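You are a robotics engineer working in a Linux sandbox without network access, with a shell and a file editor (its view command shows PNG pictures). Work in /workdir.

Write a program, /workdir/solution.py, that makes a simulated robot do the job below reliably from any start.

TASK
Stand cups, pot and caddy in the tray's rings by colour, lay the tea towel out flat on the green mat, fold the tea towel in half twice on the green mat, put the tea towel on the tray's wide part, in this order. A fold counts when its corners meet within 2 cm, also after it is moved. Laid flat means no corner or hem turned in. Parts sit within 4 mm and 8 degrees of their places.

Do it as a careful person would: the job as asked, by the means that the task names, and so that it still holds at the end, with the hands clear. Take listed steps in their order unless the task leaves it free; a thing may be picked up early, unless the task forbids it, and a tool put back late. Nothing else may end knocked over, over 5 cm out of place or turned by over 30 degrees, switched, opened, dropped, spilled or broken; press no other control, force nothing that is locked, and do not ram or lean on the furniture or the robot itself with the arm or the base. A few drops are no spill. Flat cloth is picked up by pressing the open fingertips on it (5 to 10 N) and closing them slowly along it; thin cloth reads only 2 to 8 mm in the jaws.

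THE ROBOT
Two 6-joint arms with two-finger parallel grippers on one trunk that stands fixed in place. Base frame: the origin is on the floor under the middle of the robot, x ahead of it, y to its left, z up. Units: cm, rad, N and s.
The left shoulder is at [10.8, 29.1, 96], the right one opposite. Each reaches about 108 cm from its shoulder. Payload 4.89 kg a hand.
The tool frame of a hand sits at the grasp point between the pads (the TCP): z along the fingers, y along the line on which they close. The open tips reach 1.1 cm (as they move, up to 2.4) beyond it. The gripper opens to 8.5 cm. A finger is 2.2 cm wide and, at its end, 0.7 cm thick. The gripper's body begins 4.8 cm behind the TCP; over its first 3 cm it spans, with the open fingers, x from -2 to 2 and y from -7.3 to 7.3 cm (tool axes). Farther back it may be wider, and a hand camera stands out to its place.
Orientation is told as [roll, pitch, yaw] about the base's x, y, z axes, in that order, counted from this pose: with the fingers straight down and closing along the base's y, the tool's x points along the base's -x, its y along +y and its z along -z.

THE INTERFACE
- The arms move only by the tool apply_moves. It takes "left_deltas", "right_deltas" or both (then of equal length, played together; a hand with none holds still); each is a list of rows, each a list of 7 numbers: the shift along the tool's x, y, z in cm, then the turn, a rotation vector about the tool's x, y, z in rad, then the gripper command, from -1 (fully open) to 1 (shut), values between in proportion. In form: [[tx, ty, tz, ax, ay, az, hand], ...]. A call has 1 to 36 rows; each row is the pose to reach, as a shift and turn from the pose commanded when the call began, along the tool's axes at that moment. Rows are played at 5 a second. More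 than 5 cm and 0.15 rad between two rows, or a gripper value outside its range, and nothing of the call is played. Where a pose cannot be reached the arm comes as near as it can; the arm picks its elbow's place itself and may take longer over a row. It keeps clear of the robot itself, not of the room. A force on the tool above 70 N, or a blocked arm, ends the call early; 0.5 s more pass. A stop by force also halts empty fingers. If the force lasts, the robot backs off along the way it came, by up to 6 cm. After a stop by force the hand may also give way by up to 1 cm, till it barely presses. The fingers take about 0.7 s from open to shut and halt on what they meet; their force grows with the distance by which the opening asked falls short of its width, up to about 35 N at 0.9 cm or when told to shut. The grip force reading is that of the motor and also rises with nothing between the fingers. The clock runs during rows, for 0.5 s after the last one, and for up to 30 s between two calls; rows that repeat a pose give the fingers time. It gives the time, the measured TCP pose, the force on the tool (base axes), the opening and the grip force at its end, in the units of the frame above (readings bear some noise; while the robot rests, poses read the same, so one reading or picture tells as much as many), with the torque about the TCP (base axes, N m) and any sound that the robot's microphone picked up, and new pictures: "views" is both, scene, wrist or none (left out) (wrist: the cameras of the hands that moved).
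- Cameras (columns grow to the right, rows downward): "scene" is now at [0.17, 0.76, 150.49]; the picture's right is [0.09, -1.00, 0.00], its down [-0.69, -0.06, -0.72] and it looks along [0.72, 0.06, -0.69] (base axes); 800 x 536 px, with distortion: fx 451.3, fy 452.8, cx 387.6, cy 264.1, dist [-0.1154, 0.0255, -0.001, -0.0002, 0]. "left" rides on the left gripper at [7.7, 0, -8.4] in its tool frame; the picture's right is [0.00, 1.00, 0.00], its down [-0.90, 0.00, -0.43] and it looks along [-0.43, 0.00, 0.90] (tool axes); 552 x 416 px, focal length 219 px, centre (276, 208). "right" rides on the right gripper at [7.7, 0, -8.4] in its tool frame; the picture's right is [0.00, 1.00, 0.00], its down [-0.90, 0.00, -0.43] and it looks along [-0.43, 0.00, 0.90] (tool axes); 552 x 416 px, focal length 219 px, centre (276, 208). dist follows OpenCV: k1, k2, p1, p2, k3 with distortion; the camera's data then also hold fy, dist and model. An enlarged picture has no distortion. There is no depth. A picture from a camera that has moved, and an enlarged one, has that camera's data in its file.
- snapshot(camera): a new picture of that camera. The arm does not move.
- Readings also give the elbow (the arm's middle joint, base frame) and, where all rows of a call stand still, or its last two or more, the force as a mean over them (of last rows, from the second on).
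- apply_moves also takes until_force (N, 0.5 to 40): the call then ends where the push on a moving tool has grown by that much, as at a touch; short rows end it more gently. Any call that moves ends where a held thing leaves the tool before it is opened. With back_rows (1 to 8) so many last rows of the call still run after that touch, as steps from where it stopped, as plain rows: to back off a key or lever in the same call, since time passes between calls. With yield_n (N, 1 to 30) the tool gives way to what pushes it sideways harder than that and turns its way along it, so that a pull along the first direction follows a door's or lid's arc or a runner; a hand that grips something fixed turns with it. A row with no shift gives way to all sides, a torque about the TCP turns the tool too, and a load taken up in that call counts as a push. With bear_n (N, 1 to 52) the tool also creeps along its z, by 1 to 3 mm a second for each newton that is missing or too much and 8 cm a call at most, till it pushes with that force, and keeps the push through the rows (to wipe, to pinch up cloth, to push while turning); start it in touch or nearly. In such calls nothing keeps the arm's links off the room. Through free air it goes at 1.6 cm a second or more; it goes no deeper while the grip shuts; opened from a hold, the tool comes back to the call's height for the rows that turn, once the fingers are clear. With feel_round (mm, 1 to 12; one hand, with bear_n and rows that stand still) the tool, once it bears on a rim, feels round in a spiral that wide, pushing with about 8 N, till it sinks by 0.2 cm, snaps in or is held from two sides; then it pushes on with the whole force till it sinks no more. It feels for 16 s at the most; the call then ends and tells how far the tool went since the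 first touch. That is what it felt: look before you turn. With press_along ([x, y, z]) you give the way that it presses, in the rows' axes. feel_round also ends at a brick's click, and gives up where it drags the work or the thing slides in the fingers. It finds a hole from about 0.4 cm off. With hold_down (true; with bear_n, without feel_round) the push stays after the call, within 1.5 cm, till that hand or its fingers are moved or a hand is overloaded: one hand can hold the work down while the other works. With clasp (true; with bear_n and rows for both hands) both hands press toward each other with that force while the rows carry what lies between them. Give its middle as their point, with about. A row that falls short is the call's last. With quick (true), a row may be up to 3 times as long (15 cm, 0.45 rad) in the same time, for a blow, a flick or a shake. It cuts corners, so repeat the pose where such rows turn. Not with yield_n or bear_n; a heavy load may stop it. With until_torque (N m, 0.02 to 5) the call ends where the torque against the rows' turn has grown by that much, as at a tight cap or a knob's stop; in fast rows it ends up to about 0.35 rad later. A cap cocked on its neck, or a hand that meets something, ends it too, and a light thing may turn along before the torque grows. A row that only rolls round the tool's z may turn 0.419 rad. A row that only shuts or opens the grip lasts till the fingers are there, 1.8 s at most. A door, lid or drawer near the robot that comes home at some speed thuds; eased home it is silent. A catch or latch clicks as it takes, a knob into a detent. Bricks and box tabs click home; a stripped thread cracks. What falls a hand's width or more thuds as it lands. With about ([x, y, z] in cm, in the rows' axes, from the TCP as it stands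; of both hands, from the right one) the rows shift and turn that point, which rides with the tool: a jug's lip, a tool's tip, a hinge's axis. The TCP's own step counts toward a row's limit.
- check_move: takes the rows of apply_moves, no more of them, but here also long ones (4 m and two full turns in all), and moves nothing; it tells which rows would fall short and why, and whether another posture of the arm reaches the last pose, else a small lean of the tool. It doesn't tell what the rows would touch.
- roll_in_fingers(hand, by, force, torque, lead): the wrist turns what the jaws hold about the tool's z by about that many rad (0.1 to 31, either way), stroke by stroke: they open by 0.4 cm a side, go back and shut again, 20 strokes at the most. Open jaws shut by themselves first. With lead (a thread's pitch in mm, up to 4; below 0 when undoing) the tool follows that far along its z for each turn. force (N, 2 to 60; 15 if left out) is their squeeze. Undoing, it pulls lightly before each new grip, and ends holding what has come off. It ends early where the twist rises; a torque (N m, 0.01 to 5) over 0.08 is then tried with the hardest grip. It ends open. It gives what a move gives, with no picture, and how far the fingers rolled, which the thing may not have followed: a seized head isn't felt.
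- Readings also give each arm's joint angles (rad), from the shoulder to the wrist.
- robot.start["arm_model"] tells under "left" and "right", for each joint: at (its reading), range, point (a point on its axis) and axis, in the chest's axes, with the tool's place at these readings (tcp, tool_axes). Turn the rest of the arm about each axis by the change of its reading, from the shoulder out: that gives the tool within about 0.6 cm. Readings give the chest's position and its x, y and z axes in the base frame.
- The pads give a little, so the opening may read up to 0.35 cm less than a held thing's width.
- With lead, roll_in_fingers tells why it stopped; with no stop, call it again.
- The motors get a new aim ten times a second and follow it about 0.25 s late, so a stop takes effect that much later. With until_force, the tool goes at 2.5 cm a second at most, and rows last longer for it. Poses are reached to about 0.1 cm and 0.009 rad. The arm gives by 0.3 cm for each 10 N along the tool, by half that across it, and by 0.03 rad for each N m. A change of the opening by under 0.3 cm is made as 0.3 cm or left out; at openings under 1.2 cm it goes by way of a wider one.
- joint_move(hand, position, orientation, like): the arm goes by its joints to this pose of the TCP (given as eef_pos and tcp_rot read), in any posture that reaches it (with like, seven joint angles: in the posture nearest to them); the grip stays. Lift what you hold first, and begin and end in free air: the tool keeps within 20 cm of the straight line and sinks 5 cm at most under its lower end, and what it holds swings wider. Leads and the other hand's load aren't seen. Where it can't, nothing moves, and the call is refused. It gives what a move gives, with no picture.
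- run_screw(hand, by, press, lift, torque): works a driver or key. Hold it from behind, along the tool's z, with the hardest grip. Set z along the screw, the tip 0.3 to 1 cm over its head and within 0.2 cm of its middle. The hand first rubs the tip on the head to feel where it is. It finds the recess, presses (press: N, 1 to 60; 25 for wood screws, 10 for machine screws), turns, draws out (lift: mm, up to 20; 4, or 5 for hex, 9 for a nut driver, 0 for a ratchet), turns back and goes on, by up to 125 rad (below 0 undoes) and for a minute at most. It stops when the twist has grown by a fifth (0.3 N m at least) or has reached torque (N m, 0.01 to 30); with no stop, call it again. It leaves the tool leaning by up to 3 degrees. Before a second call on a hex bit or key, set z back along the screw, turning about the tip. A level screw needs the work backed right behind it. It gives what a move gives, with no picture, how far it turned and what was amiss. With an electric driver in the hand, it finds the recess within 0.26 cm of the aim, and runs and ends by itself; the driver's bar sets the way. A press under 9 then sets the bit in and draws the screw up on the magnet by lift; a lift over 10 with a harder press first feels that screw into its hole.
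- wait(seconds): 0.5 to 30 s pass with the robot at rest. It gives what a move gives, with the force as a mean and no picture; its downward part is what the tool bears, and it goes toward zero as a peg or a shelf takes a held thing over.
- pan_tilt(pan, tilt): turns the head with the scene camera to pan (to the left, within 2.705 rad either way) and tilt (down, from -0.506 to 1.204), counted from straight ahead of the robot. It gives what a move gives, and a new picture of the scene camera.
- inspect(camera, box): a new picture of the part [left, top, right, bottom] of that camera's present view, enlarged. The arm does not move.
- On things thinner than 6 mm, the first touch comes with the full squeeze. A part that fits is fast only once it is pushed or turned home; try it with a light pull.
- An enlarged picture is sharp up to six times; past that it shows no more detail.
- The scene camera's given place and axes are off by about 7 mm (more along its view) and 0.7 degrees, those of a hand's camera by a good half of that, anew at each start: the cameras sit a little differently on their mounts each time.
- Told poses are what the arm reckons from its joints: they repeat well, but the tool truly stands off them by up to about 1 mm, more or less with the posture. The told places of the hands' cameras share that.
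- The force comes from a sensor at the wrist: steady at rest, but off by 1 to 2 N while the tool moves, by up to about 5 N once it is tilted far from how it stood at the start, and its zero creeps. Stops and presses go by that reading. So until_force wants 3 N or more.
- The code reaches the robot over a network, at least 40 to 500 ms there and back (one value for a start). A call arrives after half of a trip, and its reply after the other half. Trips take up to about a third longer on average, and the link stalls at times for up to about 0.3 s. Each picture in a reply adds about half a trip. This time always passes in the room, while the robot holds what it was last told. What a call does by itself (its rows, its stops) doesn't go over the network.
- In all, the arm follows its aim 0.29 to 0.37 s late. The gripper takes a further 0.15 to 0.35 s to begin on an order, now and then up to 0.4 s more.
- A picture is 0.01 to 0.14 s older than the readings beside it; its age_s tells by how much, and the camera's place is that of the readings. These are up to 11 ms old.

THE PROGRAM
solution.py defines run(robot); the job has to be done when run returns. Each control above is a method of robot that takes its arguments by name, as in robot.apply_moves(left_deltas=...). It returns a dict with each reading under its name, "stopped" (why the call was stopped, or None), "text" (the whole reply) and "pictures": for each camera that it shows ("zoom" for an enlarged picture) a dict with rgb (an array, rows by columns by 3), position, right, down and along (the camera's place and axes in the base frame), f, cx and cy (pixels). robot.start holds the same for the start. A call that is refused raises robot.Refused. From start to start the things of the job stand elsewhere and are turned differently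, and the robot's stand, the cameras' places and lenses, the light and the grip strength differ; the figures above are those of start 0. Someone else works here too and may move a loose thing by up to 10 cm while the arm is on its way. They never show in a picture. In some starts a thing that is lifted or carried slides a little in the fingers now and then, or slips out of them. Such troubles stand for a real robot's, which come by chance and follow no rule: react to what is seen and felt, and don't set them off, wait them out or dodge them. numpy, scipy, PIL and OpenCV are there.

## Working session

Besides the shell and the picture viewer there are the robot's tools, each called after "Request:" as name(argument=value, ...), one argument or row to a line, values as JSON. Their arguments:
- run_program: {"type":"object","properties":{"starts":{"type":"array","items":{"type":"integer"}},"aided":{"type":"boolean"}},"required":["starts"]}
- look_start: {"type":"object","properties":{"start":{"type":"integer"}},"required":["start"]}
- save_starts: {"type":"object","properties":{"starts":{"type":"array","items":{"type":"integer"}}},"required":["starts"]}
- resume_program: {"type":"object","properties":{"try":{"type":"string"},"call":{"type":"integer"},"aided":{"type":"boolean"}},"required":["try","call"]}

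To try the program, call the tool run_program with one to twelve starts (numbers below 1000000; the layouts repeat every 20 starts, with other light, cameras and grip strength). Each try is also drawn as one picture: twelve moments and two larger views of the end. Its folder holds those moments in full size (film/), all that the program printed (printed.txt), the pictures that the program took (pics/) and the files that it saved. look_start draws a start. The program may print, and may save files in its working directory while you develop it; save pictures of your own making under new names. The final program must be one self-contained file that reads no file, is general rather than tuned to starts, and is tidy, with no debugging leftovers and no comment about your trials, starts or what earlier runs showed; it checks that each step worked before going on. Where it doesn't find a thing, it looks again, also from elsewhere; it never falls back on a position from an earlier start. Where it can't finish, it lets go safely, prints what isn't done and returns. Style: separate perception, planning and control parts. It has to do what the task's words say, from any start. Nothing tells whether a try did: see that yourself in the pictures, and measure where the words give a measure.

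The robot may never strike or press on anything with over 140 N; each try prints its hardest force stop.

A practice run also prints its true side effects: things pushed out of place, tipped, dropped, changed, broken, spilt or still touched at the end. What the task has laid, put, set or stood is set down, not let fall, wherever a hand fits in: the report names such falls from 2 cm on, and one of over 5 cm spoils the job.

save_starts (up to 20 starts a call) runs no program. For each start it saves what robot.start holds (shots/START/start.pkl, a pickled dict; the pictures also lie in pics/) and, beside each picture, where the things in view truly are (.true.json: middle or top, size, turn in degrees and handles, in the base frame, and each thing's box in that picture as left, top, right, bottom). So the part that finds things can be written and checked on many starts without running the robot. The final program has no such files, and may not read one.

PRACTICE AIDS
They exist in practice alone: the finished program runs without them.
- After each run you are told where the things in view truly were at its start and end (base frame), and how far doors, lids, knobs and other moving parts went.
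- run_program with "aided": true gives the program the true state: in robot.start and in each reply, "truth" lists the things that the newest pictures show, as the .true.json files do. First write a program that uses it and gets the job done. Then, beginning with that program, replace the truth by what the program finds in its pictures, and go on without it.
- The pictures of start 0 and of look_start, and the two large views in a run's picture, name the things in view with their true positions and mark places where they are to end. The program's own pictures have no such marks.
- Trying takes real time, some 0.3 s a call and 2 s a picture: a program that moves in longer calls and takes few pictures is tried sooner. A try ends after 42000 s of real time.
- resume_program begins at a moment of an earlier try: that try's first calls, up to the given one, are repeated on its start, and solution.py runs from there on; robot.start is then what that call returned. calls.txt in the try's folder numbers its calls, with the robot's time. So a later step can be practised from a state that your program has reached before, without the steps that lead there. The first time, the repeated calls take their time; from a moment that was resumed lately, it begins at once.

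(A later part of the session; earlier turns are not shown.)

```bash
cd /workdir; for s in runs/042_start*; do echo $s; grep "refine_held" $s/log.txt | sed 's/.*refine_held (//; s/az [-0-9]* //; s/array//; s/shift//' | cut -c1-150; done
```

```text
runs/042_start60
'caddy [105.29  47.54  82.74] tilt 0 sc 0.85 err [-0.01  0.04  0.24] tilt 9', '', ([0.01, 0.01, 0.55]))
'caddy [105.49  47.44  77.14] tilt 11 sc 0.93 err [-0.01 -0.06  0.04] tilt 8', '', ([ 0.05, -0.06, -0.22]))
'caddy [105.44  47.49  82.08] tilt 0 sc 0.81 err [-0.06 -0.11  0.08] tilt 1', '', ([ 0.01, -0.06, -0.06]))
'caddy [105.36  47.37  77.36] tilt 6 sc 0.87 err [-0.14 -0.13  0.16] tilt 1', '', ([0.03, 0.  , 0.06]))
'pot [98.66 47.17 81.97] tilt 0 sc 0.59 err [ 0.06 -0.13  0.07] tilt 0', '', ([ 0.  , -0.11, -0.02]))
'pot [98.46 47.58 77.45] tilt 0 sc 0.71 err [ 0.06 -0.12  0.05] tilt 0', '', ([0.  , 0.01, 0.08]))
'cup [85.03 47.52 81.24] tilt 0 sc 0.89 err [-0.17 -0.18 -0.56] tilt 3', '', ([ 0.05, -0.09, -0.63]))
'cup [85.03 47.58 76.99] tilt 0 sc 0.86 err [-0.07 -0.22 -0.71] tilt 3', '', ([ 0.01, -0.01, -0.12]))
runs/042_start61
'cup [78.89 32.06 81.95] tilt 0 sc 0.66 err [-0.01 -0.04  0.15] tilt 0', '', ([-0.03, -0.02,  0.07]))
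'cup [78.92 32.18 77.13] tilt 0 sc 0.67 err [-0.08 -0.02  0.13] tilt 0', '', ([-0.04, -0.02, -0.03]))
'pot [78.97 38.76 82.26] tilt 0 sc 0.61 err [-0.03 -0.04  0.16] tilt 0', '', ([-0.09, -0.05,  0.11]))
'pot [79.03 38.86 77.42] tilt 0 sc 0.74 err [-0.07 -0.04  0.12] tilt 0', '', ([0.01, 0.01, 0.01]))
runs/042_start62
'cup [84.32 26.95 81.79] tilt 0 sc 0.51 err [0.02 0.05 0.09] tilt 0', '', ([-0.  ,  0.05,  0.12]))
'cup [84.24 26.83 77.2 ] tilt 0 sc 0.58 err [0.04 0.13 0.1 ] tilt 0', '', ([-0.  , -0.01, -0.01]))
'cup [84.42 33.63 81.79] tilt 0 sc 0.53 err [0.02 0.03 0.09] tilt 0', '', ([-0.07, -0.04,  0.03]))
'cup [84.46 33.58 77.09] tilt 0 sc 0.56 err [0.06 0.08 0.09] tilt 0', '', ([ 0.05,  0.02, -0.03]))
'pot [84.7  40.34 82.17] tilt 0 sc 0.68 err [-0.    0.04  0.07] tilt 0', '', ([-0.06, -0.03,  0.07]))
'pot [84.59 40.45 77.41] tilt 0 sc 0.76 err [-0.01  0.05  0.11] tilt 0', '', ([ 0.03,  0.02, -0.03]))
'caddy [84.83 47.29 80.94] tilt 0 sc 0.69 err [-0.07  0.39 -0.96] tilt 4', '', ([-0.16,  0.05, -1.12]))
'caddy [84.65 46.93 78.19] tilt 4 sc 0.81 err [-0.15  0.13 -0.21] tilt 3', '', ([-0.1 , -0.27,  0.77]))
runs/042_start63
'cup [93.93 26.91 81.91] tilt 0 sc 0.72 err [-0.07 -0.19  0.01] tilt 2', '', ([ 0.03, -0.06,  0.08]))
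'cup [94.12 26.85 77.11] tilt 0 sc 0.74 err [-0.08 -0.15  0.11] tilt 2', '', ([ 0.  , -0.01,  0.02]))
'pot [87.06 26.5  82.18] tilt 0 sc 0.54 err [-0.14 -0.2  -0.02] tilt 3', '', ([-0.  , -0.19,  0.11]))
'pot [87.28 26.66 77.42] tilt 0 sc 0.60 err [-0.12 -0.24  0.02] tilt 3', '', ([-0.  ,  0.01,  0.02]))
'caddy [80.43 26.27 82.14] tilt 0 sc 0.74 err [-0.07 -0.13  0.04] tilt 1', '', ([ 0.  , -0.14, -0.03]))
'caddy [80.51 26.29 77.34] tilt 0 sc 0.72 err [-0.09 -0.21  0.04] tilt 0', '', ([-0.  , -0.01,  0.01]))
runs/042_start64
'cup [109.04  27.09  81.93] tilt 0 sc 0.81 err [-0.16 -0.41  0.23] tilt 0', '', ([-0.13, -0.26,  0.1 ]))
'cup [109.18  27.67  77.26] tilt 0 sc 0.81 err [-0.02 -0.13  0.26] tilt 0', '', ([0.11, 0.21, 0.08]))
'cup [102.66  26.29  81.89] tilt 0 sc 0.84 err [-0.24 -0.31  0.19] tilt 4', '', ([ 0.  , -0.01,  0.02]))
'cup [102.59  26.38  77.08] tilt 0 sc 0.93 err [-0.21 -0.22  0.08] tilt 4', '', ([ 0.01, -0.02, -0.09]))
'caddy [89.22 24.07 82.  ] tilt 0 sc 0.68 err [-0.08 -0.03 -0.  ] tilt 1', '', ([ 0.  ,  0.02, -0.15]))
'caddy [89.13 24.02 77.37] tilt 0 sc 0.72 err [-0.07 -0.08 -0.03] tilt 0', '', ([-0.  , -0.05,  0.02]))
runs/042_start66
'cup [82.57 21.   81.75] tilt 0 sc 0.68 err [0.17 0.1  0.05] tilt 0', '', ([-0.  ,  0.11,  0.  ]))
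'cup [82.48 20.88 77.17] tilt 0 sc 0.72 err [0.08 0.18 0.07] tilt 0', '', ([-0.  , -0.01,  0.03]))
'cup [82.48 27.59 81.99] tilt 0 sc 0.75 err [0.08 0.09 0.09] tilt 0', '', ([0.1 , 0.05, 0.17]))
'cup [82.39 27.57 77.16] tilt 0 sc 0.79 err [0.09 0.07 0.06] tilt 0', '', ([ 0.  ,  0.  , -0.01]))
'pot [82.32 34.45 82.16] tilt 0 sc 0.77 err [ 0.02  0.15 -0.04] tilt 4', '', ([-0.  ,  0.  ,  0.09]))
'pot [82.27 34.5  77.34] tilt 4 sc 0.90 err [ 0.07  0.1  -0.06] tilt 4', '', ([ 0.02,  0.  , -0.02]))
'caddy [82.29 41.37 82.04] tilt 0 sc 0.79 err [0.09 0.07 0.04] tilt 2', '', ([ 0.1 ,  0.05, -0.04]))
'caddy [82.2  41.15 77.38] tilt 0 sc 0.77 err [0.1  0.05 0.08] tilt 2', '', ([0.01, 0.  , 0.02]))
runs/042_start68
'cup [84.48 26.83 81.62] tilt 0 sc 0.74 err [-0.32 -0.07 -0.08] tilt 4', '', ([-0.04,  0.12, -0.16]))
'cup [84.44 26.6  77.29] tilt 4 sc 0.84 err [-0.36  0.    0.09] tilt 4', '', ([-0.04,  0.08,  0.12]))
'cup [84.63 33.31 79.49] tilt 0 sc 0.73 err [ 0.13  0.01 -0.01] tilt 3', '', ([-0.02,  0.01, -2.35]))
'cup [84.84 33.45 77.13] tilt 0 sc 0.75 err [ 0.14 -0.05  0.03] tilt 2', '', ([-0.01,  0.  ,  0.01]))
'pot [85.15 40.35 82.36] tilt 0 sc 0.59 err [ 0.25 -0.25 -0.14] tilt 4', '', ([0.14, 0.07, 0.11]))
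'pot [85.07 40.29 77.4 ] tilt 0 sc 0.59 err [ 0.17 -0.21 -0.1 ] tilt 3', '', ([-0.02, -0.01,  0.04]))
'caddy [85.41 47.13 81.89] tilt 0 sc 0.68 err [ 0.01  0.03 -0.01] tilt 0', '', ([ 0.13,  0.07, -0.15]))
'caddy [85.42 47.05 77.36] tilt 0 sc 0.74 err [ 0.02 -0.05 -0.04] tilt 0', '', ([-0.05, -0.03, -0.01]))
runs/042_start72
'caddy [103.34  26.03  82.05] tilt 5 sc 0.94 err [-0.06 -0.17 -0.05] tilt 1', '', ([ 0.08, -0.03, -0.05]))
'caddy [103.29  25.9   77.47] tilt 0 sc 0.91 err [-0.01 -0.1  -0.03] tilt 4', '', ([ 0.01, -0.01,  0.02]))
'pot [102.56  33.11  82.06] tilt 0 sc 0.79 err [-0.04  0.11 -0.14] tilt 1', '', ([ 0.01,  0.01, -0.16]))
'pot [102.48  33.13  77.66] tilt 0 sc 0.85 err [-0.02  0.03  0.06] tilt 1', '', ([ 0.04, -0.07,  0.27]))
'cup [101.83  39.97  81.97] tilt 0 sc 0.85 err [ 0.13 -0.03  0.17] tilt 0', '', ([0.05, 0.04, 0.04]))
'cup [101.93  39.83  77.14] tilt 0 sc 0.88 err [0.13 0.03 0.14] tilt 0', '', ([ 0.01,  0.01, -0.05]))
'cup [101.26  46.73  81.82] tilt 0 sc 0.85 err [0.06 0.03 0.12] tilt 0', '', ([0.09, 0.07, 0.01]))
'cup [101.23  46.61  77.22] tilt 0 sc 0.84 err [0.13 0.01 0.12] tilt 0', '', ([-0.04, -0.03, -0.02]))
runs/042_start74
'caddy [108.65  25.39  82.25] tilt 0 sc 0.87 err [-0.15  0.09 -0.05] tilt 0', '', ([ 0.  ,  0.12, -0.14]))
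'caddy [108.55  25.13  77.52] tilt 0 sc 0.75 err [-0.15  0.03  0.12] tilt 0', '', ([-0. , -0. ,  0.2]))
'pot [107.64  31.88  82.11] tilt 0 sc 0.76 err [-0.06 -0.02  0.01] tilt 1', '', ([-0.03, -0.03, -0.05]))
'pot [107.64  31.91  77.42] tilt 0 sc 0.75 err [-0.16  0.01  0.02] tilt 2', '', ([-0.02, -0.02, -0.01]))
'cup [106.7   38.7   82.22] tilt 0 sc 0.76 err [0.1  0.   0.22] tilt 0', '', ([0.06, 0.06, 0.18]))
'cup [106.46  38.41  77.2 ] tilt 0 sc 0.79 err [-0.14 -0.19  0.3 ] tilt 0', '', ([-0.24, -0.24,  0.04]))
'cup [106.79  38.78  82.03] tilt 0 sc 0.78 err [-0.11 -0.02  0.23] tilt 1', '', ([0.03, 0.03, 0.18]))
'cup [106.44  38.51  77.19] tilt 0 sc 0.81 err [-0.36 -0.29  0.19] tilt 0', '', ([-0.29, -0.29, -0.06]))
'cup [105.51  45.82  81.9 ] tilt 2 sc 0.79 err [-0.39  0.42  0.1 ] tilt 2', '', ([-0.26,  0.32,  0.01]))
'cup [105.74  45.55  77.21] tilt 0 sc 0.77 err [-0.46  0.45  0.11] tilt 1', '', ([-0.05, -0.03, -0.01]))
runs/042_start75
'cup [81.93 15.9  81.82] tilt 0 sc 0.67 err [0.03 0.1  0.12] tilt 0', '', ([-0.  ,  0.11,  0.03]))
'cup [82.09 15.79 77.15] tilt 0 sc 0.66 err [0.09 0.09 0.05] tilt 0', '', ([-0.  , -0.05, -0.  ]))
'cup [82.   22.44 82.13] tilt 0 sc 0.67 err [0.3  0.04 0.13] tilt 0', '', ([ 0.26, -0.08,  0.23]))
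'cup [81.63 22.68 77.18] tilt 0 sc 0.70 err [0.13 0.08 0.18] tilt 1', '', ([-0.16,  0.05,  0.02]))
'pot [81.5  29.47 82.14] tilt 0 sc 0.68 err [ 0.1  -0.03  0.04] tilt 1', '', ([0.08, 0.06, 0.06]))
'pot [81.48 29.45 77.37] tilt 0 sc 0.71 err [ 0.08 -0.05  0.07] tilt 0', '', ([-0.  , -0.  , -0.08]))
'caddy [81.16 36.27 82.01] tilt 0 sc 0.66 err [0.06 0.07 0.01] tilt 0', '', ([ 0.05,  0.03, -0.05]))
'caddy [81.21 36.18 77.4 ] tilt 0 sc 0.67 err [ 0.11  0.08 -0.  ] tilt 0', '', ([ 0.06,  0.03, -0.04]))
runs/042_start77
'caddy [106.47  34.38  81.99] tilt 0 sc 0.77 err [ 0.07  0.08 -0.01] tilt 0', '', ([-0.05,  0.14,  0.07]))
'caddy [106.52  34.18  77.22] tilt 0 sc 0.68 err [ 0.12 -0.02  0.02] tilt 0', '', ([ 0.05, -0.15, -0.06]))
'pot [99.86 34.6  82.02] tilt 1 sc 0.84 err [0.16 0.1  0.02] tilt 0', '', ([0.17, 0.14, 0.01]))
'pot [99.68 34.5  77.27] tilt 0 sc 0.91 err [0.18 0.1  0.07] tilt 1', '', ([ 0.  , -0.  , -0.01]))
'pot [99.52 34.78 82.03] tilt 1 sc 0.53 err [0.22 0.08 0.03] tilt 1', '', ([ 0.01,  0.09, -0.06]))
'pot [100.68  34.33  77.24] tilt 43 sc 0.57 err [ 1.28 -0.07 -0.06] tilt 0', '', ([ 1.1 , -0.12, -0.  ]))
'pot [97.47 34.87 73.69] tilt 40 sc 0.22 err [-1.43  0.47 -2.91] tilt 18', '', ([-2.12,  0.45, -3.54]))
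'pot [99.37 34.55 82.11] tilt 0 sc 0.59 err [0.07 0.05 0.01] tilt 1', '', ([0.  , 0.04, 0.05]))
'pot [99.18 34.47 75.65] tilt 0 sc 0.49 err [ 0.08 -0.03 -1.65] tilt 0', '', ([ 0.  , -0.06, -1.64]))
'cup [93.91 35.78 80.99] tilt 45 sc 0.89 err [ 1.51  1.08 -0.51] tilt 3', '', ([ 1.49,  1.12, -0.76]))
'cup [92.39 34.81 77.46] tilt 0 sc 0.82 err [ 0.79  0.61 -1.24] tilt 41', '', ([-0.01,  0.01,  0.42]))
'cup [85.6  35.05 81.9 ] tilt 0 sc 0.60 err [0.1  0.15 0.1 ] tilt 1', '', ([0.  , 0.06, 0.11]))
'cup [85.61 34.88 76.98] tilt 0 sc 0.61 err [ 0.11  0.08 -0.02] tilt 2', '', ([ 0.  , -0.06, -0.02]))
'cup [92.4  34.86 81.84] tilt 0 sc 0.64 err [-0.2   0.06  0.04] tilt 3', '', ([-0.02,  0.1 , -0.01]))
'cup [94.18 35.09 77.12] tilt 7 sc 0.64 err [1.58 0.29 0.22] tilt 3', '', ([1.73, 0.28, 0.2 ]))
'cup [92.3  34.66 76.81] tilt 0 sc 0.80 err [1.8  0.26 0.21] tilt 3', '', ([ 0.03, -0.17,  0.19]))
'cup [91.68 34.84 81.71] tilt 0 sc 0.84 err [-0.12  0.04 -0.09] tilt 3', '', ([-0.  ,  0.14, -0.05]))
'cup [91.71 34.6  77.  ] tilt 0 sc 0.33 err [-0.09 -0.2  -0.1 ] tilt 3', '', ([-0.  , -0.27, -0.02]))
runs/042_start78
'cup [84.96 27.27 81.48] tilt 0 sc 0.74 err [-0.14 -0.03 -0.22] tilt 1', '', ([-0.16, -0.03, -0.3 ]))
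'cup [85.29 27.16 77.2 ] tilt 0 sc 0.77 err [-0.21 -0.04 -0.2 ] tilt 1', '', ([-0.02, -0.  ,  0.  ]))
'cup [85.27 20.45 81.81] tilt 0 sc 0.57 err [ 0.07  0.25 -0.09] tilt 5', '', ([ 0.02, -0.01,  0.01]))
'cup [85.   20.57 77.15] tilt 0 sc 0.57 err [-0.1   0.27 -0.15] tilt 5', '', ([-0.21,  0.1 ,  0.01]))
'cup [85.13 20.45 81.8 ] tilt 0 sc 0.69 err [-0.07  0.35 -0.  ] tilt 3', '', ([-0.08,  0.03, -0.03]))
'cup [85.32 20.46 77.1 ] tilt 0 sc 0.61 err [-0.08  0.26 -0.1 ] tilt 2', '', ([ 0.01, -0.  , -0.04]))
'pot [85.05 34.34 81.96] tilt 0 sc 0.89 err [-0.05  0.04  0.06] tilt 1', '', ([-0.06,  0.3 , -0.1 ]))
'pot [85.31 34.06 77.4 ] tilt 0 sc 0.94 err [-0.09  0.06 -0.  ] tilt 0', '', ([ 0.  ,  0.  , -0.04]))
'caddy [85.21 40.8  82.12] tilt 0 sc 0.63 err [0.01 0.1  0.02] tilt 0', '', ([0.03, 0.02, 0.02]))
'caddy [85.17 40.77 77.39] tilt 0 sc 0.69 err [-0.03  0.07 -0.01] tilt 1', '', ([ 0.02,  0.01, -0.1 ]))
```

```bash
cd /workdir; cat tmp/t89.py; grep -n "survey\|PRINT\|plan_carry\|held\|STAGE" runs/042_start77/log.txt | sed 's/az [-0-9]* //g; s/err \[[^]]*\]//g; s/array//g' | cut -c1-230 | head -70; ls runs/042_start77/pics | wc -l; ls runs/042_start77/pics | head -8
```

```text
exec(open('/workdir/tmp/cases.py').read())
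C=pickle.load(open('/workdir/tmp/cal2.pkl','rb')); fo='041_start79'; z,mat,W,M=C[fo]; ims=[]
fs=sorted(glob.glob(f'/workdir/runs/{fo}/pics/*left.png'))
for f in fs:
    n=int(os.path.basename(f)[:3])
    if not 30<n<100: continue
    p=loadpic(f); A=np.array([p['right'],p['down'],p['along']]); axes=(np.linalg.inv(CAMERA_AXES)@A).T; pos=np.array(p['position'])-axes@CAMERA_PLACE
    pose=Pose.from_axes(pos,axes,0.0)
    if not (pos[2]<84 and 76<pos[0]<81 and pos[1]>22): continue
    kind=CUP if pos[1]<35 else POT if pos[1]<41 else CADDY
    v=View(p,M['left'],W['left'],2*kind.radius-0.1); meant=Grasp.planned(kind,0.0,0.0).held(kind,pose)
    t0=time.time(); h=refine_held(v,meant,pose.axes[:,1]); print(n,pos,desc(h),'low %.1f'%h.body[:,2].min(),h.middle-meant.middle,'%.1fs'%(time.time()-t0))
    im=np.ascontiguousarray(p['rgb'].copy())
    for q in v.project(h.outline(v)[0])[0]: cv2.circle(im,(int(q[0]),int(q[1])),1,(255,0,255),-1)
    ims.append(im[60:,100:452])
save(tile(ims,5))
29:STAGE seat_tea_set after call 22
36:   > survey_tea_set cup [70.66  5.35 74.54] tilt 0 sc 0.81  tilt 0 | cup [90.7   3.43 74.54] tilt 0 sc 0.69  tilt 0 | pot [62.87  5.64 74.79] tilt 0 sc 0.66  tilt 0 | caddy [81.26  3.58 74.79] tilt 0 sc 0.91  tilt 0
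37:   > plan_carry ('caddy', ([81.26,  3.58, 74.79]), ([106.47,  34.27,  75.39]), 0.0, ([1.24, 0.5 , 0.47, 0.31]))
46:   > refine_held ('caddy [106.47  34.38  81.99] tilt 0 sc 0.77  tilt 0', 'shift', ([-0.05,  0.14,  0.07]))
50:   > refine_held ('caddy [106.52  34.18  77.22] tilt 0 sc 0.68  tilt 0', 'shift', ([ 0.05, -0.15, -0.06]))
55:   > plan_carry ('pot', ([62.87,  5.64, 74.79]), ([99.59, 34.49, 75.39]), 0.0, ([0.94, 0.2 , 0.  , 0.  ]))
63:PRINT Looking again: dev: DROP pot.
86:   > survey_tea_set cup [70.66  5.32 74.54] tilt 0 sc 0.79  tilt 0 | cup [90.7   3.42 74.54] tilt 0 sc 0.74  tilt 0 | caddy [106.65  34.44  75.39] tilt 0 sc 0.68  tilt 0 | pot [76.07 26.17 74.51] tilt 149 sc 0.66  tilt 147
87:   > plan_carry ('pot', ([76.07, 26.17, 74.51]), ([99.65, 34.46, 75.39]), 0.0, None)
88:STAGE make_way after call 59
89:   > plan_carry ('pot', ([76.07, 26.17, 74.51]), ([ 68.1 , -10.19,  74.79]), 0.0, None)
90:   > plan_carry ('pot', ([76.07, 26.17, 74.51]), ([ 68.1 , -10.19,  74.66]), 1.6, ([ 1.36, -1.9 , -1.26, -0.7 ]))
123:   > survey_tea_set cup [70.65  5.33 74.54] tilt 0 sc 0.80  tilt 0 | cup [90.69  3.4  74.54] tilt 0 sc 0.71  tilt 0 | caddy [106.36  34.27  75.39] tilt 0 sc 0.75  tilt 0 | pot [67.96 -9.92 74.65] tilt 93 sc 0.65  tilt 92
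124:   > plan_carry ('pot', ([67.96, -9.92, 74.65]), ([99.65, 34.45, 75.39]), 0.0, ([ 1.93, -0.8 , -0.66, -2.67]))
135:   > refine_held ('pot [99.86 34.6  82.02] tilt 1 sc 0.84  tilt 0', 'shift', ([0.17, 0.14, 0.01]))
139:   > refine_held ('pot [99.68 34.5  77.27] tilt 0 sc 0.91  tilt 1', 'shift', ([ 0.  , -0.  , -0.01]))
144:   > plan_carry ('cup', ([70.65,  5.33, 74.54]), ([92.89, 34.71, 75.14]), 0.0, ([0.89, 0.  , 0.  , 0.  ]))
145:   > plan_carry ('cup', ([90.69,  3.4 , 74.54]), ([92.89, 34.71, 75.14]), 0.0, ([0.94, 0.2 , 0.  , 0.  ]))
154:PRINT Looking again: dev: DROP cup.
177:   > survey_tea_set cup [90.71  3.42 74.54] tilt 0 sc 0.74  tilt 0 | pot [99.77 34.52 75.39] tilt 0 sc 0.83  tilt 0 | caddy [106.39  34.29  75.39] tilt 0 sc 0.60  tilt 0 | cup [82.21 20.05 75.14] tilt 0 sc 0.56  tilt 0
178:   > plan_carry ('cup', ([90.71,  3.42, 74.54]), ([92.87, 34.68, 75.14]), 0.0, ([0.94, 0.2 , 0.  , 0.  ]))
179:   > plan_carry ('cup', ([82.21, 20.05, 75.14]), ([92.87, 34.68, 75.14]), 0.0, ([0.89, 0.  , 0.  , 0.  ]))
187:PRINT Looking again: dev: DROP cup.
209:   > survey_tea_set cup [90.68  3.41 74.54] tilt 0 sc 0.75  tilt 0 | pot [99.75 34.49 75.39] tilt 0 sc 0.63  tilt 0 | caddy [106.38  34.27  75.39] tilt 0 sc 0.62  tilt 0 | cup [93.67 35.52 75.72] tilt 66 sc 0.71  tilt 64
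210:   > plan_carry ('cup', ([90.68,  3.41, 74.54]), ([92.86, 34.67, 75.14]), 0.0, None)
211:   > plan_carry ('cup', ([93.67, 35.52, 75.72]), ([92.86, 34.67, 75.14]), 0.0, None)
212:STAGE make_way after call 137
213:   > plan_carry ('cup', ([93.67, 35.52, 75.72]), ([68.1 , -4.19, 74.54]), 0.0, None)
214:   > plan_carry ('cup', ([93.67, 35.52, 75.72]), ([68.1 , -4.19, 74.74]), 1.6, None)
215:   > plan_carry ('pot', ([99.75, 34.49, 75.39]), ([68.1 , -4.19, 74.79]), 0.0, ([ 0.95,  0.2 , -0.16, -0.16]))
246:   > survey_tea_set cup [90.69  3.4  74.54] tilt 0 sc 0.73  tilt 0 | pot [67.98 -4.15 74.79] tilt 0 sc 0.82  tilt 0 | caddy [106.59  34.36  75.39] tilt 0 sc 0.73  tilt 0 | cup [93.66 35.57 75.75] tilt 68 sc 0.69  tilt 64
247:   > plan_carry ('pot', ([67.98, -4.15, 74.79]), ([99.66, 34.49, 75.39]), 0.0, ([ 0.99,  0.2 , -0.16, -0.16]))
256:   > refine_held ('pot [99.52 34.78 82.03] tilt 1 sc 0.53  tilt 1', 'shift', ([ 0.01,  0.09, -0.06]))
260:   > refine_held ('pot [100.68  34.33  77.24] tilt 43 sc 0.57  tilt 0', 'shift', ([ 1.1 , -0.12, -0.  ]))
266:   > refine_held ('pot [97.47 34.87 73.69] tilt 40 sc 0.22  tilt 18', 'shift', ([-2.12,  0.45, -3.54]))
275:PRINT Looking again: the pot does not go into its ring.
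297:   > survey_tea_set cup [90.71  3.41 74.54] tilt 0 sc 0.73  tilt 0 | pot [69.5  -3.9  74.79] tilt 0 sc 0.83  tilt 0 | caddy [105.93  34.37  75.39] tilt 0 sc 0.66  tilt 0 | cup [92.1  35.4  75.72] tilt 66 sc 0.76  tilt 64
298:   > plan_carry ('pot', ([69.5 , -3.9 , 74.79]), ([99.21, 34.56, 75.39]), 0.0, ([0.94, 0.2 , 0.  , 0.  ]))
307:   > refine_held ('pot [99.37 34.55 82.11] tilt 0 sc 0.59  tilt 1', 'shift', ([0.  , 0.04, 0.05]))
311:   > refine_held ('pot [99.18 34.47 75.65] tilt 0 sc 0.49  tilt 0', 'shift', ([ 0.  , -0.06, -1.64]))
316:   > plan_carry ('cup', ([90.71,  3.41, 74.54]), ([92.35, 34.71, 75.14]), 0.0, None)
317:   > plan_carry ('cup', ([92.1 , 35.4 , 75.72]), ([92.35, 34.71, 75.14]), 0.0, ([ 4.27, -1.1 , -2.25, -2.51]))
326:   > refine_held ('cup [93.91 35.78 80.99] tilt 45 sc 0.89  tilt 3', 'shift', ([ 1.49,  1.12, -0.76]))
330:   > refine_held ('cup [92.39 34.81 77.46] tilt 0 sc 0.82  tilt 41', 'shift', ([-0.01,  0.01,  0.42]))
335:   > plan_carry ('cup', ([90.71,  3.41, 74.54]), ([85.56, 34.98, 75.14]), 0.0, ([0.94, 0.2 , 0.  , 0.  ]))
345:   > refine_held ('cup [85.6  35.05 81.9 ] tilt 0 sc 0.60  tilt 1', 'shift', ([0.  , 0.06, 0.11]))
349:   > refine_held ('cup [85.61 34.88 76.98] tilt 0 sc 0.61  tilt 2', 'shift', ([ 0.  , -0.06, -0.02]))
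374:   > survey_tea_set cup [85.7  34.94 75.14] tilt 0 sc 0.82  tilt 0 | pot [99.33 34.59 75.39] tilt 0 sc 0.62  tilt 0 | caddy [105.94  34.39  75.39] tilt 0 sc 0.63  tilt 0 | cup [91.53 34.12 76.06] tilt 42 sc 0.71  tilt 39
375:   > plan_carry ('cup', ([91.53, 34.12, 76.06]), ([92.42, 34.74, 75.14]), 0.0, ([1.44, 0.5 , 0.31, 0.16]))
384:   > refine_held ('cup [92.4  34.86 81.84] tilt 0 sc 0.64  tilt 3', 'shift', ([-0.02,  0.1 , -0.01]))
388:   > refine_held ('cup [94.18 35.09 77.12] tilt 7 sc 0.64  tilt 3', 'shift', ([1.73, 0.28, 0.2 ]))
394:   > refine_held ('cup [92.3  34.66 76.81] tilt 0 sc 0.80  tilt 3', 'shift', ([ 0.03, -0.17,  0.19]))
403:PRINT Looking again: the cup does not go into its ring.
433:   > survey_tea_set cup [84.85 34.85 75.14] tilt 0 sc 0.84  tilt 0 | pot [98.74 34.7  75.39] tilt 0 sc 0.76  tilt 0 | caddy [105.25  34.55  75.39] tilt 0 sc 0.66  tilt 0 | cup [91.73 35.83 75.64] tilt 69 sc 0.68  tilt 66
434:   > plan_carry ('cup', ([91.73, 35.83, 75.64]), ([91.76, 34.78, 75.14]), 0.0, ([2.81, 0.9 , 0.21, 0.  ]))
443:   > refine_held ('cup [91.68 34.84 81.71] tilt 0 sc 0.84  tilt 3', 'shift', ([-0.  ,  0.14, -0.05]))
447:   > refine_held ('cup [91.71 34.6  77.  ] tilt 0 sc 0.33  tilt 3', 'shift', ([-0.  , -0.27, -0.02]))
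486:    tea_set = survey_tea_set(rig, table, attempt, tea_set)
489:  File "solution.py", line 2363, in survey_tea_set
210
000_left.json
000_left.png
000_right.json
000_right.png
000_scene.json
000_scene.png
002_right.json
002_right.png
```

```bash
cd /workdir; grep -h "find_pose ([456]" runs/042_start*/log.txt | sed 's/az [-0-9]* //g; s/array//g; s/   > find_pose //' | cut -c1-120; echo; for s in runs/042_start*; do grep "survey_tea_set" $s/log.txt | tail -1 | tr '|' '\n' | sed 's/.*\(cup\|pot\|caddy\) \[[^]]*\] tilt \([0-9]*\) az [-0-9]* sc \([.0-9]*\) err \(\[[^]]*\]\) tilt/\1 \2 \3 \4/' | tr '\n' '|'; echo; done
```

```text
(6, 'caddy [89.49 16.85 74.53] tilt 87 sc 0.64 err [ 0.09 -0.15  0.03] tilt 89')
(6, 'cup [66.81  2.91 74.72] tilt 88 sc 0.83 err [ 0.01 -0.09  0.12] tilt 85')
(6, 'pot [111.43  49.32  74.19] tilt 124 sc 0.38 err [45.43 30.72 -0.61] tilt 0')
(6, 'pot [66.02 18.44 74.89] tilt 0 sc 0.58 err [ 0.02 -0.16  0.09] tilt 0')
(6, 'caddy [84.52 17.06 74.51] tilt 87 sc 0.75 err [ 0.12 -0.14  0.01] tilt 89')
(6, 'cup [66.81  2.92 74.64] tilt 88 sc 0.86 err [ 0.01 -0.08  0.04] tilt 85')
(6, 'caddy [84.4  16.87 74.48] tilt 89 sc 0.68 err [ 0.1  -0.13 -0.02] tilt 89')
(6, 'cup [66.84  2.91 74.65] tilt 88 sc 0.83 err [ 0.04 -0.09  0.05] tilt 85')
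(6, 'pot [72.45 57.74 75.32] tilt 77 sc 0.27 err [13.45 35.24  0.52] tilt 0')
(6, 'caddy [73.68 46.51 74.74] tilt 92 sc 0.68 err [0.18 0.11 0.24] tilt 89')
(6, 'cup [81.54 26.85 75.7 ] tilt 70 sc 0.76 err [-0.26 -0.25  0.1 ] tilt 68')
(6, 'pot [55.49 24.03 74.86] tilt 0 sc 0.58 err [-0.11 -0.27  0.06] tilt 0')
(6, 'pot [58.52 42.31 74.86] tilt 0 sc 0.20 err [-7.38 17.21 -0.04] tilt 3')
(6, 'pot [65.87 24.84 74.86] tilt 0 sc 0.59 err [-0.03 -0.26 -0.04] tilt 3')
(6, 'cup [85.89 15.45 74.68] tilt 86 sc 0.59 err [-0.11 -0.15  0.18] tilt 85')
(6, 'cup [85.94 15.47 74.61] tilt 86 sc 0.68 err [-0.06 -0.13  0.11] tilt 85')
(6, 'cup [89.    6.3  74.74] tilt 88 sc 0.83 err [-0.1  -0.1   0.14] tilt 85')
(6, 'pot [71.5  52.9  74.87] tilt 0 sc 0.16 err [ 2.7  22.4   0.07] tilt 81')
(6, 'pot [60.47 41.8  74.87] tilt 0 sc 0.22 err [-8.33 11.3   0.07] tilt 81')
(6, 'pot [69.51 30.47 74.87] tilt 0 sc 0.43 err [ 0.71 -0.03  0.07] tilt 81')
(6, 'pot [68.88 30.65 74.82] tilt 77 sc 0.52 err [0.08 0.15 0.02] tilt 81')
(6, 'caddy [83.16 42.73 75.81] tilt 71 sc 0.65 err [0.06 0.13 0.11] tilt 73')
(6, 'cup [85.25 27.62 75.68] tilt 69 sc 0.81 err [-0.05 -0.08  0.08] tilt 66')
(6, 'caddy [93.72 27.11 75.16] tilt 88 sc 0.76 err [0.02 0.01 0.06] tilt 89')
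(6, 'pot [86.22 26.61 75.49] tilt 77 sc 0.77 err [0.02 0.01 0.09] tilt 76')
(6, 'pot [88.38 20.89 75.32] tilt 94 sc 0.69 err [-0.12 -0.01  0.02] tilt 92')
(6, 'pot [68.59 -5.73 74.9 ] tilt 91 sc 0.63 err [ 0.89 -0.73  0.3 ] tilt 92')
(6, 'pot [69.05 -5.65 74.77] tilt 94 sc 0.75 err [-0.15 -0.05  0.17] tilt 92')
(6, 'pot [67.38 -5.06 74.76] tilt 94 sc 0.61 err [-0.12  0.04  0.06] tilt 92')
(6, 'cup [75.65 12.51 74.69] tilt 87 sc 0.68 err [-0.15  0.01  0.09] tilt 85')
(6, 'cup [72.6  10.44 74.66] tilt 85 sc 0.71 err [0.   0.04 0.06] tilt 85')
(6, 'pot [76.07 26.17 74.51] tilt 149 sc 0.66 err [ 0.07  0.07 -0.09] tilt 147')
(6, 'pot [67.96 -9.92 74.65] tilt 93 sc 0.65 err [ 0.06  0.08 -0.05] tilt 92')
(6, 'cup [82.21 20.05 75.14] tilt 0 sc 0.56 err [ 0.41  0.15 -1.46] tilt 0')
(6, 'cup [93.67 35.52 75.72] tilt 66 sc 0.71 err [ 0.07 -0.08  0.02] tilt 64')
(6, 'cup [93.66 35.57 75.75] tilt 68 sc 0.69 err [ 0.06 -0.03  0.05] tilt 64')
(6, 'cup [92.1  35.4  75.72] tilt 66 sc 0.76 err [-0.    0.    0.12] tilt 64')
(6, 'cup [91.53 34.12 76.06] tilt 42 sc 0.71 err [0.03 0.02 0.06] tilt 39')
(6, 'cup [102.2  -28.45  74.54] tilt 0 sc 0.05 err [ 10.5  -64.25  -1.06] tilt 66')
(6, 'cup [91.73 35.83 75.64] tilt 69 sc 0.68 err [0.03 0.03 0.04] tilt 66')
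(6, 'pot [107.19  41.63  75.02] tilt 69 sc 0.34 err [ 8.59  6.73 -0.38] tilt 0')
(6, 'cup [83.38 27.24 75.94] tilt 52 sc 0.85 err [-0.22  0.14  0.04] tilt 51')
(6, 'pot [61.14  9.85 74.89] tilt 0 sc 0.57 err [-0.06  0.05  0.09] tilt 0')
(6, 'pot [61.97 34.56 74.89] tilt 0 sc 0.20 err [ 0.77 24.76  0.09] tilt 0')
(6, 'pot [82.38 52.53 75.2 ] tilt 116 sc 0.27 err [21.18 42.73  0.4 ] tilt 0')
(6, 'pot [61.7  31.19 74.89] tilt 0 sc 0.23 err [ 0.5  21.39  0.09] tilt 0')
(6, 'pot [71.65 52.89 74.89] tilt 0 sc 0.15 err [-1.95 14.79  0.19] tilt 92')
(6, 'pot [57.63 37.42 74.35] tilt 95 sc 0.35 err [-15.97  -0.68  -0.35] tilt 92')
(6, 'pot [73.16 37.49 74.89] tilt 0 sc 0.32 err [-0.44 -0.61  0.19] tilt 92')
(6, 'pot [67.17 52.5  75.5 ] tilt 87 sc 0.27 err [-6.43 14.4   0.8 ] tilt 92')
(6, 'pot [57.62 37.39 74.41] tilt 93 sc 0.34 err [-15.98  -0.71  -0.29] tilt 92')
(6, 'pot [73.18 37.62 74.89] tilt 0 sc 0.31 err [-0.42 -0.48  0.19] tilt 92')
(6, 'pot [73.41 38.3  74.61] tilt 92 sc 0.53 err [-0.19  0.2  -0.09] tilt 92')
(6, 'pot [77.77 52.55 74.95] tilt 95 sc 0.29 err [ 4.17 14.45  0.25] tilt 92')
(6, 'pot [82.55 52.88 74.26] tilt 96 sc 0.28 err [ 8.95 14.78 -0.44] tilt 92')

cup 0 0.93 [ 0.06 -0.09  0.04] 0 |cup 0 0.85 [ 0.1  -0.08  0.04] 0 |pot 0 0.78 [ 0.19 -0.07  0.09] 0 |caddy 0 0.71 [-0.1  -0.14  0.09] 0|
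cup 0 0.86 [-0.02  0.06  0.04] 0 |cup 0 0.64 [ 0.48  0.21 -0.46] 19 |pot 0 0.81 [0.01 0.07 0.09] 0 |caddy 0 0.77 [-0.12 -0.08  0.09] 0|
cup 0 0.82 [0.23 0.05 0.04] 0 |cup 0 0.80 [0.3  0.04 0.04] 0 |pot 0 0.71 [0.16 0.06 0.09] 0 |caddy 0 0.74 [0.2  0.02 0.09] 0|
cup 0 0.73 [-0.2  -0.08  0.01] 0 |cup 0 0.59 [-0.18  0.05  0.01] 0 |pot 0 0.74 [-0.14 -0.14  0.06] 0 |caddy 0 0.77 [-0.21 -0.24  0.06] 0|
cup 0 0.76 [ 0.07 -0.13  0.08] 0 |cup 0 0.71 [ 0.16 -0.21  0.08] 0 |pot 0 0.75 [ 0.06 -0.11  0.13] 0 |caddy 0 0.80 [-0.08 -0.1   0.13] 0|
cup 0 0.86 [0.23 0.15 0.02] 0 |cup 0 0.83 [0.27 0.22 0.02] 0 |pot 0 0.74 [0.25 0.12 0.07] 0 |caddy 0 0.82 [0.14 0.11 0.07] 0|
cup 0 0.86 [0.09 0.06 0.03] 0 |cup 0 0.78 [ 0.17  0.05 -0.07] 3 |pot 0 0.79 [0.05 0.02 0.08] 0 |caddy 0 0.75 [-0.06 -0.1   0.08] 0|
cup 0 0.76 [0.13 0.03 0.09] 0 |cup 0 0.76 [0.19 0.1  0.09] 0 |pot 0 0.60 [0.03 0.02 0.14] 0 |caddy 0 0.73 [-0.1   0.03  0.14] 0|
cup 0 0.68 [-0.1   0.17  0.09] 0 |cup 0 0.60 [ 0.03  0.23 -0.01] 3 |pot 0 0.65 [0.16 0.24 0.14] 0 |caddy 0 0.66 [ 0.17 -0.06  0.14] 0|
cup 0 0.86 [0.15 0.17 0.05] 0 |cup 0 0.84 [0.15 0.09 0.05] 0 |pot 0 0.80 [0.13 0.08 0.1 ] 0 |caddy 0 0.76 [0.   0.03 0.1 ] 0|
  File "solution.py", line 2363, in survey_tea_set|
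cup 0 0.86 [-0.17  0.19  0.04] 0 |cup 0 0.85 [-0.21  0.19  0.04] 0 |pot 0 0.78 [-0.22  0.25  0.09] 0 |caddy 0 0.73 [-0.34  0.1   0.09] 0|
```

```bash
cd /workdir; grep -n -B6 -A3 "fell short" runs/042_start60/log.txt | cut -c1-260; for s in 62 66 78; do echo == $s; grep "survey\|PRINT\|likely\|find_pose\|plan_carry" runs/042_start$s/log.txt | grep -B9 -A1 "no pot" | sed 's/az [-0-9]* //g; s/array//g' | cut -c1-250 | head -24; done
```

```text
150- 99 real  730 t 316.9 n4 l [105.29, 48.28, 80.46] [0.01 1.29 2.21] F[-1.1, 1.2, -0.7] w4.9 g19.9 
151-100 real  734 t 319.1 n3 l [105.27, 48.13, 82.35] [-0.09  1.3   2.12] F[-0.8, 1.4, -1.2] w4.9 g20.0 
152-101 real  742 t 323.9 n20 l [84.52, 16.78, 82.77] [ 0.16 -0.21  1.45] F[0.6, -1.0, -1.1] w4.83 g19.8 
153-102 real  750 t 329.0 n22 l [84.67, 16.7, 75.57] [ 0.16 -0.21  1.45] F[0.4, -1.0, 0.1] w4.83 g19.9 stopped in row 22 (left hand): the force on the tool changed by as muc
154-103 real  752 t 330.4 n1 l [84.67, 16.71, 75.57] [ 0.16 -0.21  1.46] F[0.0, -0.8, 0.0] w5.58 g0.1 
155-104 real  754 t 332.3 n6 l [85.66, 16.63, 82.19] [ 0.16 -0.21  1.46] F[-0.1, -0.6, 0.5] w5.58 g0.1 
156:PRINT Looking again: an arm fell short of a pose.
157-105 real  755 t 333.7 n1 l [85.66, 16.64, 82.19] [ 0.16 -0.21  1.46] F[-0.1, -0.2, 0.1] w6.26 g0.1 
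158-106 real  757 t 335.6 n6 l [85.5, 16.63, 94.01] [ 0.12 -0.21  1.46] F[0.5, -0.7, -0.3] w6.26 g0.0 
159-107 real  760 t 339.4 n15 l [47.86, 61.97, 103.83] [-0.01 -0.   -0.  ] F[0.5, -1.4, 0.1] w8.53 g0.1 
== 62
   > find_pose (3, 'pot [77.24 60.51 74.89] tilt 0 sc 0.27 err [18.24 38.01  0.09] tilt 0')
   > find_pose (3, 'pot [106.99  57.25  74.04] tilt 153 sc 0.30 err [47.99 34.75 -0.76] tilt 0')
   > find_pose (3, 'pot [95.58 58.29 74.89] tilt 0 sc 0.18 err [36.58 35.79  0.09] tilt 0')
   > find_likely pot [72.04 56.76 76.14] tilt 97 sc 0.47 err [13.04 34.26  1.34] tilt 0
   > find_pose (6, 'pot [72.45 57.74 75.32] tilt 77 sc 0.27 err [13.45 35.24  0.52] tilt 0')
   > survey_tea_set cup [65.5  13.35 74.64] tilt 0 sc 0.80 err [0.1  0.15 0.04] tilt 0 | cup [90.49 16.04 74.64] tilt 0 sc 0.73 err [ 0.19 -0.06  0.04] tilt 0 | caddy [74.79 17.94 74.89] tilt 0 sc 0.91 err [0.09 0.04 0.09] tilt 0
   > plan_carry ('cup', ([65.5 , 13.35, 74.64]), ([84.42, 26.77, 75.24]), 0.0, ([0.89, 0.  , 0.  , 0.  ]))
   > plan_carry ('cup', ([90.49, 16.04, 74.64]), ([84.42, 26.77, 75.24]), 0.0, ([0.89, 0.  , 0.  , 0.  ]))
   > plan_carry ('cup', ([90.49, 16.04, 74.64]), ([84.44, 33.62, 75.24]), 0.0, ([ 0.98,  0.  , -1.1 , -1.1 ]))
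PRINT Looking again: no pot was found within reach.
   > survey_tea_set cup [84.48 26.75 75.24] tilt 0 sc 0.83 err [0.28 0.05 0.04] tilt 0 | cup [84.65 33.55 75.24] tilt 0 sc 0.75 err [0.35 0.05 0.04] tilt 0 | pot [59.24 22.72 74.89] tilt 0 sc 0.54 err [0.24 0.22 0.09] tilt 0 | caddy [74.8  17.92 74.8
== 66
   > find_pose (3, 'pot [81.09 33.91 75.47] tilt 0 sc 0.08 err [12.29  3.41  0.67] tilt 81')
   > find_pose (3, 'pot [69.26 51.82 76.87] tilt 58 sc 0.46 err [ 0.46 21.32  2.07] tilt 81')
   > find_pose (3, 'pot [60.82 41.48 74.29] tilt 91 sc 0.45 err [-7.98 10.98 -0.51] tilt 81')
   > find_pose (3, 'pot [62.52 23.6  74.87] tilt 0 sc 0.16 err [-6.28 -6.9   0.07] tilt 81')
   > find_likely pot [69.26 51.82 76.87] tilt 58 sc 0.46 err [ 0.46 21.32  2.07] tilt 81 | pot [60.82 41.48 74.29] tilt 91 sc 0.45 err [-7.98 10.98 -0.51] tilt 81 | pot [69.53 30.45 74.87] tilt 0 sc 0.44 err [ 0.73 -0.05  0.07] tilt 81
   > find_pose (6, 'pot [71.5  52.9  74.87] tilt 0 sc 0.16 err [ 2.7  22.4   0.07] tilt 81')
   > find_pose (6, 'pot [60.47 41.8  74.87] tilt 0 sc 0.22 err [-8.33 11.3   0.07] tilt 81')
   > find_pose (6, 'pot [69.51 30.47 74.87] tilt 0 sc 0.43 err [ 0.71 -0.03  0.07] tilt 81')
   > survey_tea_set cup [82.64 20.84 75.22] tilt 0 sc 0.86 err [0.24 0.14 0.02] tilt 0 | cup [82.57 27.7  75.22] tilt 0 sc 0.80 err [0.27 0.2  0.02] tilt 0 | caddy [82.89  8.43 74.87] tilt 0 sc 0.90 err [0.09 0.13 0.07] tilt 0
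PRINT Looking again: no pot was found within reach.
   > find_pose (3, 'pot [68.89 30.67 74.85] tilt 78 sc 0.56 err [0.09 0.17 0.05] tilt 81')
== 78
   > find_pose (3, 'pot [73.14 37.51 74.89] tilt 0 sc 0.34 err [-0.46 -0.59  0.19] tilt 92')
   > find_pose (3, 'pot [71.5  51.88 75.94] tilt 98 sc 0.39 err [-2.1  13.78  1.24] tilt 92')
   > find_pose (3, 'pot [62.92 35.23 74.89] tilt 0 sc 0.21 err [-10.68  -2.87   0.19] tilt 92')
   > find_pose (3, 'pot [57.21 37.41 74.78] tilt 96 sc 0.36 err [-16.39  -0.69   0.08] tilt 92')
   > find_likely pot [71.5  51.88 75.94] tilt 98 sc 0.39 err [-2.1  13.78  1.24] tilt 92 | pot [57.21 37.41 74.78] tilt 96 sc 0.36 err [-16.39  -0.69   0.08] tilt 92 | pot [73.14 37.51 74.89] tilt 0 sc 0.34 err [-0.46 -0.59  0.19] tilt 92
   > find_pose (6, 'pot [71.65 52.89 74.89] tilt 0 sc 0.15 err [-1.95 14.79  0.19] tilt 92')
   > find_pose (6, 'pot [57.63 37.42 74.35] tilt 95 sc 0.35 err [-15.97  -0.68  -0.35] tilt 92')
   > find_pose (6, 'pot [73.16 37.49 74.89] tilt 0 sc 0.32 err [-0.44 -0.61  0.19] tilt 92')
   > survey_tea_set cup [85.27 27.39 75.24] tilt 0 sc 0.79 err [-0.23  0.19  0.04] tilt 0 | cup [85.53 20.67 75.24] tilt 0 sc 0.68 err [ 0.33  0.57 -0.36] tilt 13 | caddy [79.09 11.32 74.89] tilt 0 sc 0.89 err [-0.11  0.12  0.09] tilt 0
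PRINT Looking again: no pot was found within reach.
   > find_pose (3, 'pot [84.77 34.3  75.49] tilt 0 sc 0.14 err [11.17 -3.8   0.79] tilt 92')
--
   > find_pose (3, 'pot [66.5  52.12 76.24] tilt 59 sc 0.48 err [-7.1  14.02  1.54] tilt 92')
   > find_pose (3, 'pot [57.17 37.47 74.81] tilt 96 sc 0.35 err [-16.43  -0.63   0.11] tilt 92')
   > find_pose (3, 'pot [62.97 35.25 74.89] tilt 0 sc 0.21 err [-10.63  -2.85   0.19] tilt 92')
   > find_likely pot [66.5  52.12 76.24] tilt 59 sc 0.48 err [-7.1  14.02  1.54] tilt 92 | pot [57.17 37.47 74.81] tilt 96 sc 0.35 err [-16.43  -0.63   0.11] tilt 92 | pot [73.26 37.47 74.89] tilt 0 sc 0.33 err [-0.34 -0.63  0.19] tilt 92
   > find_pose (6, 'pot [67.17 52.5  75.5 ] tilt 87 sc 0.27 err [-6.43 14.4   0.8 ] tilt 92')
   > find_pose (6, 'pot [57.62 37.39 74.41] tilt 93 sc 0.34 err [-15.98  -0.71  -0.29] tilt 92')
   > find_pose (6, 'pot [73.18 37.62 74.89] tilt 0 sc 0.31 err [-0.42 -0.48  0.19] tilt 92')
   > survey_tea_set cup [85.25 27.39 75.24] tilt 0 sc 0.78 err [-0.25  0.19  0.04] tilt 0 | cup [85.32 20.44 75.41] tilt 8 sc 0.78 err [ 0.12  0.34 -0.19] tilt 13 | caddy [79.08 11.27 74.89] tilt 0 sc 0.89 err [-0.12  0.07  0.09] tilt 0
   > plan_carry ('cup', ([85.32, 20.44, 75.41]), ([85.26, 20.49, 75.24]), 0.0, ([1.03, 0.1 , 1.07, 1.1 ]))
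PRINT Looking again: no pot was found within reach.
   > find_pose (3, 'pot [84.11 34.49 75.49] tilt 0 sc 0.10 err [10.51 -3.61  0.79] tilt 92')
```

```bash
cd /workdir; ls runs/041_start72; tail -c 2500 runs/041_start72/printed.txt; cat tmp/sum.py
```

```text
calls.txt
film
film.png
log.txt
pics
printed.txt
solution.py
state.pkl
top01.png
top02.png
top03.png
top04.png
top05.png
top06.png
top07.png
top08.png
top09.png
top10.png
top11.png
top12.png
top13.png
top14.png
top15.png
top16.png
top17.png
top18.png
top19.png
top20.png
top21.png
top22.png
top23.png
Looking again: the towel is not between the fingers.
Done.
import sys,re,glob,ast,numpy as np
def sp(c):
    c=np.array(c); return max(np.linalg.norm(a-b) for a in c for b in c), max(np.linalg.norm(a[:2]-b[:2]) for a in c for b in c)
for d in sorted(glob.glob(f'/workdir/runs/{sys.argv[1]}*')):
    print('==',d.split('/')[-1]); real=0
    for l in open(d+'/log.txt'):
        m=re.match(r'\s*(\d+) real +(\d+)',l)
        if m: real=int(m[2]); n=int(m[1])
        m=re.search(r'(FLAT|HALF|PACKET|TRAY|SNAP jaws) (\(\[\[.*?\]\], [\d.]+, [\d.]+\))',l)
        if m:
            c,lo,tz=ast.literal_eval(m[2]); e=''
            if m[1] in('PACKET','TRAY'): e='3D %.1f 2D %.1f'%sp(c)
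            print(f'  {n:3d} {real:4d} {m[1]:9s}',c,lo,tz,e)
        if '> take_hem' in l or l.startswith('PRINT Beg') or l.startswith('END'): print('      ',l.strip()[:110])
        if '> look_at_wide_part top' in l: print('      ',l.strip()[20:130])
```

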